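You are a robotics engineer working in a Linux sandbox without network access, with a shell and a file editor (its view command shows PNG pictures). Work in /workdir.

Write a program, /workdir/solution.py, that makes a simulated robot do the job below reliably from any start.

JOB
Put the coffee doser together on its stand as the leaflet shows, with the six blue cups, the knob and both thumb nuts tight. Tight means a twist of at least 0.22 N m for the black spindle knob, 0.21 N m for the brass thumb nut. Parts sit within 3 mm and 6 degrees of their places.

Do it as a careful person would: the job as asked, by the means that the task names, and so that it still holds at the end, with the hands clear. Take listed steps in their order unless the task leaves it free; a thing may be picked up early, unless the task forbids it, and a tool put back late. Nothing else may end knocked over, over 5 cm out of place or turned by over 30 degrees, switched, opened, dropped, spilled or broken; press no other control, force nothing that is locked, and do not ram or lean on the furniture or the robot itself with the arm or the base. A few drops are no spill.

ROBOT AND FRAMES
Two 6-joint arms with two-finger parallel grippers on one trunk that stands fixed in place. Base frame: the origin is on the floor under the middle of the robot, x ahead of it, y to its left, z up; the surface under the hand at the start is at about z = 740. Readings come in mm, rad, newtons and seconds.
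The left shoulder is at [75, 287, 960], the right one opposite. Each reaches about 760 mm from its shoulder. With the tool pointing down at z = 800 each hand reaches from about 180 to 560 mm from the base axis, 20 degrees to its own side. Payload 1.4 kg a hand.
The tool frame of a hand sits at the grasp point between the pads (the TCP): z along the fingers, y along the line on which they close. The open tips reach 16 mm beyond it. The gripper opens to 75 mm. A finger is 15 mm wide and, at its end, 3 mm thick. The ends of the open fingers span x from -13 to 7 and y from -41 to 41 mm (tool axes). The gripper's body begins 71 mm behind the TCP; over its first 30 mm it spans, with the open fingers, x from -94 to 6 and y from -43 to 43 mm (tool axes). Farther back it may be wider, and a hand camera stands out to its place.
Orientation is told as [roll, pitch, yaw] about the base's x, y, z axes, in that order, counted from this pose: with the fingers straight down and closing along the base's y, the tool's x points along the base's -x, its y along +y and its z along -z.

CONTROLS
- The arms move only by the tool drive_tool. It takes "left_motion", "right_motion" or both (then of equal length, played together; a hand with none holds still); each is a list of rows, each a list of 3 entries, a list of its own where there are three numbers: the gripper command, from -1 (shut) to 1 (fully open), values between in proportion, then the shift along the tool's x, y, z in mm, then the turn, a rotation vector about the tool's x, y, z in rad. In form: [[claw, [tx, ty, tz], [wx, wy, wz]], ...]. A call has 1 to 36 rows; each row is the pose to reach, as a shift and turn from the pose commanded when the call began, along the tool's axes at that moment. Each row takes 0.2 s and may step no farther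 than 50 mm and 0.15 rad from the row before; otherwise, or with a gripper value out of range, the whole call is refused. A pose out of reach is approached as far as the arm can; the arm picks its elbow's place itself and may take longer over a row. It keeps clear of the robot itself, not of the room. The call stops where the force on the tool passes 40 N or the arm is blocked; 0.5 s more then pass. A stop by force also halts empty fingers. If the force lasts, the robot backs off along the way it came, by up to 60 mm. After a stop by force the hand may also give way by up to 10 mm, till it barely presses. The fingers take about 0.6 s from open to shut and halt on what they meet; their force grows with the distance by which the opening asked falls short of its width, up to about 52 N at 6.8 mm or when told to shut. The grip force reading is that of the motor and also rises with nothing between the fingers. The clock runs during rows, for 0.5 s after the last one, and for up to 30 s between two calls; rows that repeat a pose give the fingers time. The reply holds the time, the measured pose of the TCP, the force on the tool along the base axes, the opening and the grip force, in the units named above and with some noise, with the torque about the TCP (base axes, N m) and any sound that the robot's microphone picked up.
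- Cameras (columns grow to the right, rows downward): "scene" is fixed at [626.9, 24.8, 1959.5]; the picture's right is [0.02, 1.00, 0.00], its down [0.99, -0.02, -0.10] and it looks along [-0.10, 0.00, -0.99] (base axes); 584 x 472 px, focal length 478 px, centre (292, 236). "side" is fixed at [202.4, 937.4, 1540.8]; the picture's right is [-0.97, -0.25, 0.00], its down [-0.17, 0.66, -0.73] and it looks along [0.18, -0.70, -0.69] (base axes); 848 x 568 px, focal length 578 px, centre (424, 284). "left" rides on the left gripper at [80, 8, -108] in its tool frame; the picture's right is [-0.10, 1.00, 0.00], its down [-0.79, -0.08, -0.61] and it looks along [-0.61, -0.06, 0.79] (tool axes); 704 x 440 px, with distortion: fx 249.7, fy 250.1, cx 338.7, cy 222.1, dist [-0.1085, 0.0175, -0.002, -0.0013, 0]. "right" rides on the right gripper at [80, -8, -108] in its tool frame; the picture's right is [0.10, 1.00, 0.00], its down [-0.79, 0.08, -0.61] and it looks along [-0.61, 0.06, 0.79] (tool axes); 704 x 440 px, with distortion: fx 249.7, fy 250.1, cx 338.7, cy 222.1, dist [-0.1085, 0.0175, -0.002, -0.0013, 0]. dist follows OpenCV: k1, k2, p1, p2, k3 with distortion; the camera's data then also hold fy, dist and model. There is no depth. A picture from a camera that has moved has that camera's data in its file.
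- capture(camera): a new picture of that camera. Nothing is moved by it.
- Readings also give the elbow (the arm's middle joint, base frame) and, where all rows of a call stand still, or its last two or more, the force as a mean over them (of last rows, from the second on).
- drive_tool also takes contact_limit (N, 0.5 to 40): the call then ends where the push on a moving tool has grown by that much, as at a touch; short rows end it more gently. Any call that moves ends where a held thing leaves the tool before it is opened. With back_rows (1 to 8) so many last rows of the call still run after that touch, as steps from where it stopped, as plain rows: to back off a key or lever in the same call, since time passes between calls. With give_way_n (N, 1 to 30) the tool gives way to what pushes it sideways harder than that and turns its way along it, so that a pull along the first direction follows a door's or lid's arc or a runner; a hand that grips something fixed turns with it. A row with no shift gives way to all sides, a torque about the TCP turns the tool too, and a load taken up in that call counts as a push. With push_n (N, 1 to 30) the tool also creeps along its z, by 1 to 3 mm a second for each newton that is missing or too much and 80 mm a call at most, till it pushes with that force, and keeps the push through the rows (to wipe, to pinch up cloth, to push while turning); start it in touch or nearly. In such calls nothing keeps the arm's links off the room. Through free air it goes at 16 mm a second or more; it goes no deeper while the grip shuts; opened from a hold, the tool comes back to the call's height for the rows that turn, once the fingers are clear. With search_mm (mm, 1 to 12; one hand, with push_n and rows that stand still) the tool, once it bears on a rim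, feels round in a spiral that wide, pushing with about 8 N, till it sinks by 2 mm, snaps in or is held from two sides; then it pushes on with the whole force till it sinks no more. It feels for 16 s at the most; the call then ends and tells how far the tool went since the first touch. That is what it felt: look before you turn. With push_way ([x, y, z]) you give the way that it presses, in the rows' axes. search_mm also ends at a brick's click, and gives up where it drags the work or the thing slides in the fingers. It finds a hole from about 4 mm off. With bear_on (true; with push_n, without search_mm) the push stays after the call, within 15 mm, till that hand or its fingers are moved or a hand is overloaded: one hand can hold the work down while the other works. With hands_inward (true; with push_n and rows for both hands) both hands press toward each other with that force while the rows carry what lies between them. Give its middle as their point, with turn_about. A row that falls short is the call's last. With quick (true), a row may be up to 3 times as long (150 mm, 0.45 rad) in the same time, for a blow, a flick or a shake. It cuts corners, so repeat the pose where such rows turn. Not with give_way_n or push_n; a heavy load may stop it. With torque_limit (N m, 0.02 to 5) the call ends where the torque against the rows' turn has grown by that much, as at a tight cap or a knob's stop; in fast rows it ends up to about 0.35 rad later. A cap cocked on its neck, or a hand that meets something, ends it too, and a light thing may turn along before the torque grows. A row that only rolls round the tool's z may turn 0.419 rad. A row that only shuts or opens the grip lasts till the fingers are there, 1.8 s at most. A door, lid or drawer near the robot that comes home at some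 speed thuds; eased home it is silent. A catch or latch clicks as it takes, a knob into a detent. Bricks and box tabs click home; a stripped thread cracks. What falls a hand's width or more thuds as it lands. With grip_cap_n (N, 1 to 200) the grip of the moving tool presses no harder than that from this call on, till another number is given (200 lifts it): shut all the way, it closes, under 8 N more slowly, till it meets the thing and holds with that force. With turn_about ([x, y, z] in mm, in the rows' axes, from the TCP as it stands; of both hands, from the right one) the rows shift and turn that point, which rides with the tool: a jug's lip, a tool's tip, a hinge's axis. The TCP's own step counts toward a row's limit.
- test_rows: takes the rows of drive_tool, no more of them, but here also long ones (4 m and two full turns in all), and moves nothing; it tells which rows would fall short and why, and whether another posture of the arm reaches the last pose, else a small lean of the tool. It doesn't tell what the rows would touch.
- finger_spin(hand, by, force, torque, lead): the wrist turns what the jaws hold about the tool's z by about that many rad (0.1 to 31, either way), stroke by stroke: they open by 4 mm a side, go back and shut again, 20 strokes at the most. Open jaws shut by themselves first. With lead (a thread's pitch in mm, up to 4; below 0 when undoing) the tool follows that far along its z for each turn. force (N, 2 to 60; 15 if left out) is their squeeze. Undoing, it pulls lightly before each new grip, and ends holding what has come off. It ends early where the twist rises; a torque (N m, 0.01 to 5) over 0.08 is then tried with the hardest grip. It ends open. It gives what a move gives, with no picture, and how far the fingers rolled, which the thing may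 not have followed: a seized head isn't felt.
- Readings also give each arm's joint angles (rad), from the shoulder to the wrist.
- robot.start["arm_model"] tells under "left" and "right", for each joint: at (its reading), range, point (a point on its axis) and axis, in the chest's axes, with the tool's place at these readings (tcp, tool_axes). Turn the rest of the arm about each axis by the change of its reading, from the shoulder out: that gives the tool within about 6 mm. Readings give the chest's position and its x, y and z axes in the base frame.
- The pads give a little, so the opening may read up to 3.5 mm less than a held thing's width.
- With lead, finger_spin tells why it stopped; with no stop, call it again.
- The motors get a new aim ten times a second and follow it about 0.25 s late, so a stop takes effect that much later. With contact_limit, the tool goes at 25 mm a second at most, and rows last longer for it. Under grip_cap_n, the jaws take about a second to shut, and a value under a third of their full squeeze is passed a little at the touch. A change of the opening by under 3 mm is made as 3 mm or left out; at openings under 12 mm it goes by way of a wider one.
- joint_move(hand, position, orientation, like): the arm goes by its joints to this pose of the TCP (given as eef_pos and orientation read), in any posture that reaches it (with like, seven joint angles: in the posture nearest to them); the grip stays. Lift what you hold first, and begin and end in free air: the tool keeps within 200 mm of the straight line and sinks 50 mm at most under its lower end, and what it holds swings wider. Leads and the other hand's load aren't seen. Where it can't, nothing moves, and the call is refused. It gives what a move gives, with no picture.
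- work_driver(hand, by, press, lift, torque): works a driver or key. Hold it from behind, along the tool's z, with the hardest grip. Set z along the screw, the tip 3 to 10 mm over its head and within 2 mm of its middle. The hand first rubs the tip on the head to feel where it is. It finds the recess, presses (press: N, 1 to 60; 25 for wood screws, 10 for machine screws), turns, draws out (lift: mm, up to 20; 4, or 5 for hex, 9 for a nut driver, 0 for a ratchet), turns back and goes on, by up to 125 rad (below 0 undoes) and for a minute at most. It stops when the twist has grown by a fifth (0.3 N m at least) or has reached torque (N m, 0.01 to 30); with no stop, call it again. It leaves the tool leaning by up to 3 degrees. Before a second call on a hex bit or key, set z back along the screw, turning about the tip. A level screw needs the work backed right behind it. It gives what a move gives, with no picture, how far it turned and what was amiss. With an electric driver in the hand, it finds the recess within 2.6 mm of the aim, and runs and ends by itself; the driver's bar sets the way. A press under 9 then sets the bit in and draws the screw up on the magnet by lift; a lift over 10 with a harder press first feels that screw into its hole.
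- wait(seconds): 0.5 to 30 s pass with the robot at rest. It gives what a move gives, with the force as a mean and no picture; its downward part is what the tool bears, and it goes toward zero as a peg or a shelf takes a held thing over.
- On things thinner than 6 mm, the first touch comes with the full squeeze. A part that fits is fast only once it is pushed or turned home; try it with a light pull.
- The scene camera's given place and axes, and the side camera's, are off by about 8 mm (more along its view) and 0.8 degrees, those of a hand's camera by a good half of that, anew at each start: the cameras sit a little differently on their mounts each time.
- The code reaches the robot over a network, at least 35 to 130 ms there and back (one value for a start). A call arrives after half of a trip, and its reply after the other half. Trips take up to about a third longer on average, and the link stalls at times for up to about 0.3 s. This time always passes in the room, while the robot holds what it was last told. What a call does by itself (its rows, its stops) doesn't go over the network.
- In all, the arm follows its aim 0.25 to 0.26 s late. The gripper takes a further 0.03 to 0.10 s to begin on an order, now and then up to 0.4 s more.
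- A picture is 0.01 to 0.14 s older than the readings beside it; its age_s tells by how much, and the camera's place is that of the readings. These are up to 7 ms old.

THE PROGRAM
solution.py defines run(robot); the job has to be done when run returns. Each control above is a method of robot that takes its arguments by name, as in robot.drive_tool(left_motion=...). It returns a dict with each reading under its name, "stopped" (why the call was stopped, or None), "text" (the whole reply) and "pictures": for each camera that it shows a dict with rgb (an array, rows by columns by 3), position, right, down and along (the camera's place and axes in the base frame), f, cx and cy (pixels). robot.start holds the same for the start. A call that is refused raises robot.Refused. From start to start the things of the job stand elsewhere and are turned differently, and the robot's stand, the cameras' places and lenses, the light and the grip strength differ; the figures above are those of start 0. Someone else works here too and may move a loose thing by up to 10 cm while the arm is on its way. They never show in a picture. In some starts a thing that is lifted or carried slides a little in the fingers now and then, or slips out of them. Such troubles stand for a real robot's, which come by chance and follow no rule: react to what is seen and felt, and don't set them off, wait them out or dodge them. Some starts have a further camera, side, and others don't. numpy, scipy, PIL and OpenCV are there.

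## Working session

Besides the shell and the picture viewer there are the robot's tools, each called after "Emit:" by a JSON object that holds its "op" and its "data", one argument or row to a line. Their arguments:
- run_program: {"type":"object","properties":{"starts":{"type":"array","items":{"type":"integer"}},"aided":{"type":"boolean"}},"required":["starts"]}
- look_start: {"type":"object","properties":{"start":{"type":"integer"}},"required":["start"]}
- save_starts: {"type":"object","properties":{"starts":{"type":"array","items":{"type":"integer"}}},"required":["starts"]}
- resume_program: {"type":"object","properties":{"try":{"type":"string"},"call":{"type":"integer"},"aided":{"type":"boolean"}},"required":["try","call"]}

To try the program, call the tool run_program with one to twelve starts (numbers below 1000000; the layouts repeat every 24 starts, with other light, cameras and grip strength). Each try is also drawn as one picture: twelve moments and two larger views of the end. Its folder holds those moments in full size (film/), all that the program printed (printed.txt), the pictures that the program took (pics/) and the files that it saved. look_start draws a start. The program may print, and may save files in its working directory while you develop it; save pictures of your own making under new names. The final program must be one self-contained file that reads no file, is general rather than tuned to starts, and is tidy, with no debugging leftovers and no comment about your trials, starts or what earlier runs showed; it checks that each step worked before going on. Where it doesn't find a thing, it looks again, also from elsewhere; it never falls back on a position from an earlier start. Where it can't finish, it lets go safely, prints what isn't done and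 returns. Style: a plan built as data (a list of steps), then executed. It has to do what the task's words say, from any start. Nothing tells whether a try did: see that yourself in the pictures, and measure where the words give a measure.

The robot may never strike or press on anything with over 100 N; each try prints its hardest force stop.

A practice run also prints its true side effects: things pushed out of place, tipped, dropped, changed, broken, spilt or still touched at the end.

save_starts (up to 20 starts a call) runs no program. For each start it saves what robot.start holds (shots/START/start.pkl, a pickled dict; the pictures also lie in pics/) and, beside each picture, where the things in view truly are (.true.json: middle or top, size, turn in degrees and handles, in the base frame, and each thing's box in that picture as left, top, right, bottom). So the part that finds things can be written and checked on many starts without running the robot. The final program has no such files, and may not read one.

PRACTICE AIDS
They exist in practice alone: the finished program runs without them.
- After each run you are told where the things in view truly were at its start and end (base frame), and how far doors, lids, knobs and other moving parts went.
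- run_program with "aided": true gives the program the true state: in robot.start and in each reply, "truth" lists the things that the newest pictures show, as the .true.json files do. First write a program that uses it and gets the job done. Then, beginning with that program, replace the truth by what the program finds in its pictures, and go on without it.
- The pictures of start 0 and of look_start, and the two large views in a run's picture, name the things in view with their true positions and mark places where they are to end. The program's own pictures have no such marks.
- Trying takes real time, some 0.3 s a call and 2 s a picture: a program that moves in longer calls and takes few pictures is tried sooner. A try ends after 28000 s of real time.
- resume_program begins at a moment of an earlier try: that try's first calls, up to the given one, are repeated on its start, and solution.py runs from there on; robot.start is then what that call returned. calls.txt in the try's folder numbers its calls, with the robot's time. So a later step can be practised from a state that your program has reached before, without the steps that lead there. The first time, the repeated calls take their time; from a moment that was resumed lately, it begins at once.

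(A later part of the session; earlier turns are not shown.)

```bash
cd /workdir; wc -l src/*; ls runs | tail -30; cat src/a_geometry.py src/b_solids.py src/c_parts.py
```

```text
  158 src/a_geometry.py
  137 src/b_solids.py
  145 src/c_parts.py
  331 src/d_vision.py
  225 src/e_arm.py
  210 src/f_bench.py
  246 src/g_planner.py
   77 src/h_skills.py
  235 src/i_handling.py
  113 src/j_screwing.py
   90 src/k_plan.py
 1967 total
028_start206
028_start211
028_start212
028_start214
029_start202
030_start202
031_start202
032_start202
033_start202
034_start19
035_start212
036_start202
036_start210
036_start211
036_start212
036_start216
036_start217
037_start202
038_start204
038_start210
038_start217
038_start223
038_start224
038_start227
038_start229
038_start231
038_start232
038_start233
038_start237
038_start239
"""Puts the coffee doser together on its stand.

Parts are found by matching edge and colour models to the pictures.  Each arm is calibrated against the stand with
its own camera.  PLAN lists the leaflet's steps; `run` carries them out one by one and checks each of them.
Lengths are in mm and angles in rad.  A pose is a 4 x 4 matrix; a twist is a shift and a rotation vector.
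"""
from collections import namedtuple
from functools import lru_cache
from itertools import product

import cv2
import numpy as np
from scipy.spatial import ConvexHull
from scipy.spatial.transform import Rotation

TABLE = 740.0
DEG = np.pi / 180
UP = np.array([0.0, 0.0, 1.0])


# ---------------------------------------------------------------- poses

def norm(v):
    return np.sqrt(np.einsum('...i,...i', v, v))


def unit(v):
    return np.asarray(v, float) / (norm(v)[..., None] + 1e-12)


def wrap(angle, period=2 * np.pi):
    return (angle + period / 2) % period - period / 2


def shift(x=0.0, y=0.0, z=0.0):
    T = np.tile(np.eye(4), np.broadcast(x, y, z).shape + (1, 1))
    T[..., 0, 3], T[..., 1, 3], T[..., 2, 3] = x, y, z
    return T


def turn(axis, angle):
    """A turn about the x, y or z axis (0, 1 or 2)."""
    T = np.tile(np.eye(4), np.shape(angle) + (1, 1))
    i, j = (axis + 1) % 3, (axis + 2) % 3
    T[..., i, i] = T[..., j, j] = np.cos(angle)
    T[..., j, i] = np.sin(angle)
    T[..., i, j] = -np.sin(angle)
    return T


def upright(x, y, z, yaw=0.0):
    return shift(x, y, z) @ turn(2, yaw)


def frame(position, axes):
    T = shift(*position)
    T[:3, :3] = axes
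    return T


def inv(T):
    return np.linalg.inv(T)


def apply(T, points):
    return np.asarray(points, float) @ np.swapaxes(T[..., :3, :3], -1, -2) + T[..., None, :3, 3]


def origin(T):
    return T[..., :3, 3]


def yaw_of(T):
    return np.arctan2(T[..., 1, 0] - T[..., 0, 1], T[..., 0, 0] + T[..., 1, 1])


def tilt_of(T):
    return np.arccos(np.clip(T[..., 2, 2], -1, 1))


def twisted(T, twist):
    """The pose shifted, and turned about its own origin, along the outer axes."""
    twist = np.asarray(twist, float)
    R = Rotation.from_rotvec(twist[..., 3:].reshape(-1, 3)).as_matrix().reshape(twist.shape[:-1] + (3, 3))
    out = np.tile(np.eye(4), np.broadcast_shapes(T.shape[:-2], twist.shape[:-1]) + (1, 1))
    out[..., :3, :3], out[..., :3, 3] = R @ T[..., :3, :3], origin(T) + twist[..., :3]
    return out


def between(A, B):
    """The twist that takes pose A to pose B."""
    R = B[..., :3, :3] @ np.swapaxes(A[..., :3, :3], -1, -2)
    w = Rotation.from_matrix(R.reshape(-1, 3, 3)).as_rotvec().reshape(R.shape[:-2] + (3,))
    return np.concatenate([origin(B) - origin(A), w], -1)


def spread(*sigmas):
    return np.diag(np.square(np.array(sigmas, float)) + 1e-12)


# ---------------------------------------------------------------- kinematics

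SIDE = {'left': 1.0, 'right': -1.0}
DOWN = np.diag([-1.0, 1.0, -1.0, 1.0])
JOINT_LOW = np.array([-2.583, -1.535, 0.30, -1.535, 0.035, -2.059])
JOINT_HIGH = np.array([3.019, 2.059, 3.054, 1.535, 3.106, 2.059])
UPPER_ARM, FOREARM, FOREARM_BEND, WRIST = 264.0, np.hypot(245, 60), np.arctan2(60, 245), 74.0
TOOL = DOWN @ shift(44, 0, 166.3)


def shoulder(side):
    return np.array([60.0, 300.0 * side, 960.0])


def chain(side, q):
    """The tool's pose, and a point on and the direction of each joint's axis."""
    q, quarter = np.moveaxis(np.asarray(q, float), -1, 0), np.pi / 2
    T1 = shift(*shoulder(side)) @ turn(2, -side * q[0])
    T2 = T1 @ shift(x=20) @ turn(1, q[1])
    T3 = T2 @ shift(z=UPPER_ARM) @ turn(1, q[2] - quarter)
    T4 = T3 @ shift(245, 0, 60) @ turn(1, q[3] - quarter)
    T5 = T4 @ shift(z=-WRIST) @ turn(0, side * (q[4] - quarter))
    T6 = T5 @ turn(2, side * q[5])
    points = np.stack([origin(T) for T in (T1, T2, T3, T4, T5, T6)], -2)
    axes = [-side * T1[..., :3, 2], T2[..., :3, 1], T3[..., :3, 1], T4[..., :3, 1], side * T5[..., :3, 0],
            side * T6[..., :3, 2]]
    return T6 @ TOOL, points, np.stack(axes, -2)


def jacobian(side, q, point):
    _, points, axes = chain(side, q)
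    return np.swapaxes(np.concatenate([np.cross(axes, point[..., None, :] - points), axes], -1), -1, -2)


def solve_joints(side, T):
    """Joint angles for a tool pose; where it is too far away, the elbow's angle comes out below its range."""
    T = T @ inv(TOOL)
    x, y, z = np.moveaxis(origin(T) - shoulder(side), -1, 0)
    azimuth = np.arctan2(y, x)
    M = turn(2, -azimuth) @ T
    pitch = np.arctan2(M[..., 0, 2], M[..., 2, 2])
    r, z = np.hypot(x, y) - 20 + WRIST * np.sin(pitch), z + WRIST * np.cos(pitch)
    c = np.clip((r * r + z * z - UPPER_ARM ** 2 - FOREARM ** 2) / (2 * UPPER_ARM * FOREARM), -1, 1)
    q2 = np.arctan2(r, z) - np.arctan2(FOREARM * np.sqrt(1 - c * c), UPPER_ARM + FOREARM * c)
    q3 = np.arccos(c) + FOREARM_BEND
    q5 = np.pi / 2 - side * np.arcsin(np.clip(M[..., 1, 2], -1, 1))
    q6 = side * np.arctan2(M[..., 1, 0], M[..., 1, 1])
    return np.stack([-side * azimuth, q2, q3, pitch - q2 - q3 + np.pi, q5, q6], -1)


def joint_margin(q):
    """How far the joints are from their limits, and the elbow from being straight."""
    return np.minimum(np.minimum(q - JOINT_LOW, JOINT_HIGH - q).min(-1), 0.6 * (q[..., 2] - 0.42))


def pointing(yaw, lean):
    """The tool's axes when it faces along `yaw` with the fingers leaning outward from straight down."""
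    return turn(2, yaw) @ turn(1, -np.asarray(lean, float)) @ DOWN


# ---------------------------------------------------------------- solids

def segment(a, b, step):
    a, b = np.asarray(a, float), np.asarray(b, float)
    n = max(2, int(norm(b - a) / step + 0.37))
    return a + (np.arange(n)[:, None] + 0.5) / n * (b - a), np.tile(unit(b - a), (n, 1))


def ring(radius, n=6, start=0.0):
    a = start + np.arange(n) * 2 * np.pi / n
    return radius * np.c_[np.cos(a), np.sin(a)]


def box(x0, x1, y0, y1):
    return [(x0, y0), (x1, y0), (x1, y1), (x0, y1)]


def clip_rays(distance, rate, near=0.0, far=1.0):
    """The stretch of each ray that lies behind all of some planes."""
    rate = np.where(np.abs(rate) < 1e-9, 1e-9, rate)
    t = -distance / rate
    return (np.maximum(near, np.where(rate < 0, t, -np.inf).max(1)),
            np.minimum(far, np.where(rate > 0, t, np.inf).min(1)))


class Round:
    """A cylinder or cone along z with through holes.  `show` names the edges that show: bottom, top, sides."""

    def __init__(self, z0, z1, r0, r1=None, at=(0, 0), holes=(), show='bts'):
        self.z0, self.z1, self.r0, self.r1 = z0, z1, r0, r0 if r1 is None else r1
        self.at, self.holes, self.show = np.array(at, float), holes, show
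        self.slope = (self.r1 - r0) / (z1 - z0)
        self.reach = norm(self.at) + max(r0, self.r1)

    def radius(self, z):
        return self.r0 + self.slope * (z - self.z0)

    def edges(self, eye, step):
        out = []
        for key, z in (('b', self.z0), ('t', self.z1)):
            if key in self.show:
                u = ring(1, max(12, int(2 * np.pi * self.radius(z) / step + 0.37)))
                out.append((np.c_[self.at + self.radius(z) * u, np.full(len(u), z)], np.c_[-u[:, 1], u[:, 0], 0 * u[:, 0]]))
        d = eye[:2] - self.at
        k = self.radius(eye[2]) / (norm(d) + 1e-9)
        if 's' in self.show and abs(k) < 1:
            for a in np.arctan2(d[1], d[0]) + np.arccos(k) * np.array([1, -1]):
                u = np.array([np.cos(a), np.sin(a)])
                out.append(segment([*(self.at + self.r0 * u), self.z0], [*(self.at + self.r1 * u), self.z1], step))
        return out + [e for hole in self.holes for e in hole.edges(eye, step)]

    def sideways(self, P):
        return norm(P[..., :2] - self.at) - self.radius(np.clip(P[..., 2], self.z0, self.z1))

    def distance(self, P):
        side, high = self.sideways(P), np.maximum(self.z0 - P[..., 2], P[..., 2] - self.z1)
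        return np.hypot(np.maximum(side, 0), np.maximum(high, 0)) + np.minimum(np.maximum(side, high), 0)

    def stretch(self, P, D, near, far, skin):
        r, dr = self.radius(P[:, 2]) - skin, self.slope * D[:, 2]
        p, d = P[:, :2] - self.at, D[:, :2]
        a = np.maximum((d * d).sum(1) - dr * dr, 1e-6)
        b, c = (p * d).sum(1) - r * dr, (p * p).sum(1) - r * r
        root = np.sqrt(np.maximum(b * b - a * c, 0))
        return np.maximum(near, (-b - root) / a), np.minimum(far, (-b + root) / a)

    def blocks(self, P, D, skin=0.3):
        """Which of the rays from P to P + D pass through the solid."""
        near, far = clip_rays(np.c_[self.z0 - P[:, 2], P[:, 2] - self.z1] + skin, np.c_[-D[:, 2], D[:, 2]])
        near, far = self.stretch(P, D, near, far, skin)
        hit = near < far
        i = np.flatnonzero(hit)
        for hole in self.holes if len(i) else ():
            enters, leaves = (hole.sideways(P[i] + t[i, None] * D[i]) < skin for t in (near, far))
            hit[i[enters & leaves]] = False
        return hit


class Prism(Round):
    """A convex outline, counter-clockwise, raised along z."""

    def __init__(self, z0, z1, corners, holes=(), show='bts'):
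        self.z0, self.z1, self.corners, self.holes, self.show = z0, z1, np.array(corners, float), holes, show
        along = unit(np.roll(self.corners, -1, 0) - self.corners)
        self.normals = np.c_[along[:, 1], -along[:, 0]]
        self.offsets = (self.normals * self.corners).sum(1)
        self.reach = norm(self.corners).max()

    def edges(self, eye, step):
        out = []
        for a, b in zip(self.corners, np.roll(self.corners, -1, 0)):
            out += [segment([*a, z], [*b, z], step) for key, z in (('b', self.z0), ('t', self.z1)) if key in self.show]
            if 's' in self.show:
                out.append(segment([*a, self.z0], [*a, self.z1], step))
        return out + [e for hole in self.holes for e in hole.edges(eye, step)]

    def sideways(self, P):
        return (P[..., :2] @ self.normals.T - self.offsets).max(-1)

    def stretch(self, P, D, near, far, skin):
        return clip_rays(P[:, :2] @ self.normals.T - self.offsets + skin, D[:, :2] @ self.normals.T, near, far)


class Hull:
    """The convex hull of some points."""

    def __init__(self, points):
        hull = ConvexHull(np.array(points, float))
        self.planes, self.facets = hull.equations, hull.points[hull.simplices]

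    def blocks(self, P, D, skin=-0.5):
        near, far = clip_rays(P @ self.planes[:, :3].T + self.planes[:, 3] + skin, D @ self.planes[:, :3].T)
        return near < far

    def surface(self, step):
        points = []
        for a, b, c in self.facets:
            n = int(max(norm(b - a), norm(c - a), norm(c - b)) / step * 1.5) + 1
            points += [a + (i * (b - a) + j * (c - a)) / n for i in range(n + 1) for j in range(n + 1 - i)]
        points = np.vstack([self.facets.reshape(-1, 3), points])
        return points[np.unique(np.round(points / step), axis=0, return_index=True)[1]]


def hidden(solids, P, eye):
    hit = np.zeros(len(P), bool)
    for solid in solids:
        hit |= solid.blocks(P, eye - P)
    return hit


def outline(solids, eye, step):
    """Points on the edges that are seen from `eye`, and the edges' directions there."""
    P, T = (np.vstack(a) for a in zip(*[e for solid in solids for e in solid.edges(eye, step)]))
    seen = ~hidden(solids, P, eye)
    return P[seen], T[seen]


# ---------------------------------------------------------------- the things on the table

# period: the turn after which it looks the same (0 if round).  count: how many there are.
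Kind = namedtuple('Kind', 'solids colour period count')
POSTS = [(52.0, 97.0), (52.0, -97.0)]
POCKETS = ring(52.0)
HEXAGON = ring(1.0, start=30 * DEG)

KINDS = {
    'stand': Kind([
        Prism(0, 11.6, box(-94.5, 94.5, -129.6, 129.6)),
        Prism(11.0, 12.0, box(-91.5, -79.5, -49.8, 49.8), show='t'),
        Round(11.6, 45.0, 75.9, holes=[Round(0, 45.0, 13.6, at=(-52.4, 0), show='t')]),
        Round(45.0, 51.7, 3.8, at=(0, 60.0), show='ts'),
        Round(45.0, 65.3, 9.6, show='ts'),
        Prism(65.3, 111.2, 9.3 * HEXAGON, show='ts'),
        Round(111.2, 129.2, 4.8, show='ts'),
        *[Round(11.6, 57.6, 10.8, at=post) for post in POSTS],
        *[Round(57.6, 128.0, 3.9, at=post, show='ts') for post in POSTS]], 'grey', 2 * np.pi, 1),
    'trunk': Kind([
        Prism(792.0, 895.0, box(-200.0, 164.0, -445.0, 445.0)),
        *[Round(895.0, 1020.0, 60.0, at=at) for at in ((60, 300), (0, 0), (60, -300))]], 'black', 2 * np.pi, 0),
    'leaflet': Kind([Prism(-210.0, 210.0, [(0, 0), (152.0, 0), (151.0, 265.0), (0, 5.0)])], 'white', 2 * np.pi, 1),
    'plate': Kind([
        Round(0, 9.8, 78.0, holes=[Round(0, 9.8, 13.6, at=(-52.4, 0), show='bt'),
                                   Round(0, 9.8, 4.1, at=(0, 60.0), show='t')]),
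        Round(9.8, 22.0, 13.0, holes=[Round(0, 22.0, 9.7, show='t')])], 'white', 2 * np.pi, 1),
    'disc': Kind([
        Round(0, 6.7, 74.0, holes=[Round(0, 6.7, 15.2, at=pocket, show='bt') for pocket in POCKETS]),
        Round(6.7, 24.0, 15.7, holes=[Prism(0, 24.0, 9.7 * HEXAGON, show='t')])], 'gold', np.pi / 3, 1),
    'rotor': Kind([
        Round(0, 7.7, 74.0, holes=[Round(0, 7.7, 15.3, at=pocket, show='bt') for pocket in POCKETS]),
        Round(7.7, 36.0, 18.9, holes=[Prism(0, 36.0, 9.7 * HEXAGON, show='t')])], 'grey', np.pi / 3, 1),
    'bridge': Kind([
        Prism(0, 12.0, [(-109.0, -23.1), (109.0, -23.1), (114.0, -18.1), (114.0, 18.1), (109.0, 23.1), (-109.0, 23.1),
                        (-114.0, 18.1), (-114.0, -18.1)], show='bt',
              holes=[Round(0, 12.0, 14.9, show='bt'), Round(0, 12.0, 4.4, at=(97.0, 0), show='t'),
                     Round(0, 12.0, 4.4, at=(-97.0, 0), show='t')])], 'grey', np.pi, 1),
    'lid': Kind([
        Round(0, 7.0, 35.0, show='bs'),
        Round(7.0, 10.0, 41.5),
        Round(10.0, 18.3, 6.0, show=''),
        Round(18.3, 31.0, 11.2)], 'black', 0, 1),
    'holder': Kind([
        Prism(0, 3.0, box(-24.0, 24.0, -46.0, 46.0), show='t'),
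        Prism(3.0, 19.0, box(-24.5, 24.5, -24.5, 24.5), holes=[Round(0, 19.0, 15.0, show='t')], show='bt')],
        'grey', np.pi, 1),
    'cup': Kind([
        Round(0, 8.0, 14.3, show='bs'),
        Round(8.0, 36.0, 16.4),
        Round(36.0, 44.0, 14.3, holes=[Round(0, 44.0, 11.8, show='t')], show='ts')], 'blue', 0, 6),
    'red cup': Kind([
        Round(0, 8.0, 14.3, show='bs'),
        Round(8.0, 24.0, 16.4),
        Round(24.0, 32.0, 14.3, holes=[Round(0, 32.0, 11.8, show='t')], show='ts')], 'red', 0, 2),
    'knob': Kind([
        Round(0, 7.7, 11.4, show='bs'),
        Round(7.7, 9.5, 18.7, 20.3, show='b'),
        Round(9.5, 20.0, 20.3, show='s'),
        Round(20.0, 21.9, 20.3, 18.7, show='t')], 'black', 0, 1),
    'nut': Kind([
        Round(0, 5.6, 9.0, show='bs'),
        Round(5.6, 15.0, 13.8, holes=[Round(0, 15.0, 4.1, show='t')])], 'gold', 0, 2),
    'spacer': Kind([Round(0, 45.0, 10.6, holes=[Round(0, 45.0, 4.2, show='t')])], 'black', 0, 2),
    'hopper': Kind([
        Round(0, 13.0, 13.5, show='bs'),
        Round(13.0, 31.0, 18.6, show='bs'),
        Round(31.0, 63.4, 18.6, 40.2, show='s'),
        Round(63.4, 84.0, 40.2)], 'clear', 0, 1),
}
TOPPLED = {'cup': 90 * DEG, 'spacer': 90 * DEG, 'hopper': 67.2 * DEG}      # how far a tall part tilts when it falls over


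@lru_cache
def skin(name):
    """Points on all the edges of such a thing."""
    return np.vstack([points for solid in KINDS[name].solids for points, _ in solid.edges(UP * 1e4, 6.0)])


def toppled(name):
    """The pose of such a part that lies on its side over the table's origin."""
    T = turn(1, TOPPLED[name])
    points = apply(T, skin(name))
    return shift(-points[:, 0].mean(), 0, TABLE - points[:, 2].min()) @ T


class Thing:
    """Something on the table.  Its state is fixed, loose, held or placed."""

    def __init__(self, name, pose):
        self.name, self.kind, self.pose = name, KINDS[name], pose
        self.source, self.score = pose, -1.0        # where it was last picked up; how well the scene camera showed it
        self.state = 'fixed' if name in ('stand', 'trunk', 'leaflet', 'holder') else 'loose'
        self.solids = self.kind.solids
        self.low, self.high = min(s.z0 for s in self.solids), max(s.z1 for s in self.solids)
        self.reach, self.waist = max((s.reach, s.z0) for s in self.solids)
        self.size = np.hypot(self.reach, (self.high - self.low) / 2)

    def middle(self):
        return apply(self.pose, [[0, 0, (self.low + self.high) / 2]])[0]

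    def turn_like(self, pose):
        """Turns a thing about its own axis, as far as that leaves it looking the same, to match the pose."""
        angle = yaw_of(inv(self.pose) @ pose)
        self.pose = self.pose @ turn(2, angle - wrap(angle, self.kind.period) if self.kind.period else angle)

    def local(self, points):
        return apply(inv(self.pose), points)

    def distance(self, points):
        P = self.local(points)
        return np.min([solid.distance(P) for solid in self.solids], 0)

    def hides(self, points, eye):
        to_middle = self.middle() - eye
        near = norm(np.cross(unit(points - eye), to_middle)) < self.size
        hit = np.zeros(len(points), bool)
        if near.any() and self.kind.colour != 'clear':
            hit[near] = hidden(self.solids, self.local(points[near]), self.local([eye])[0])
        return hit


# ---------------------------------------------------------------- the gripper, in its tool frame

# A finger's corners as x, distance from its inner face, and z.
TIP, KNEE, HEEL = (6.37, 1.91, 13.02), (7.23, 6.25, -14.65), (7.88, 20.58, -50.61)
PAD_BACK, PAD_FRONT, BLADE = (4.71, 0, 14.89), (-7.86, 0, 14.4), (-44.28, 0, -39.81)
FINGER = [Hull([TIP, KNEE, PAD_BACK, PAD_FRONT, (-7.9, 2, 13), (7.2, 0, -14.65), (-27.4, 0, -14.65), (-27.4, 5, -14.65)]),
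          Hull([KNEE, HEEL, BLADE, (7.2, 0, -14.65), (-27.4, 0, -14.65), (-27.4, 5, -14.65), (-44.3, 10, -39.8)]
               + [(x, y, -71) for x in (7.9, -60) for y in (0, 20.6)])]
BODY = [Hull(list(product((-94, 8), (-45, 45), (-101, -66)))), Hull(list(product((-80, -8), (-36, 36), (-175, -101))))]
CAMERA_CASE = Hull(list(product((-12, 12), (-12, 12), (-26, -1))))
CAMERA = np.array([[-0.0972, -0.7869, -0.6094, 80], [0.9953, -0.0771, -0.0592, 8], [-0.0004, -0.6123, 0.7906, -108],
                   [0, 0, 0, 1]])


def finger_frames(gap):
    return [shift(y=side * gap / 2) @ np.diag([1, side, 1, 1]) for side in (1.0, -1.0)]


def nominal_mount(side):
    T = np.diag([1, side, 1, 1]) @ CAMERA @ np.diag([side, 1, 1, 1])
    return frame(origin(T), Rotation.from_matrix(T[:3, :3]).as_matrix())
```

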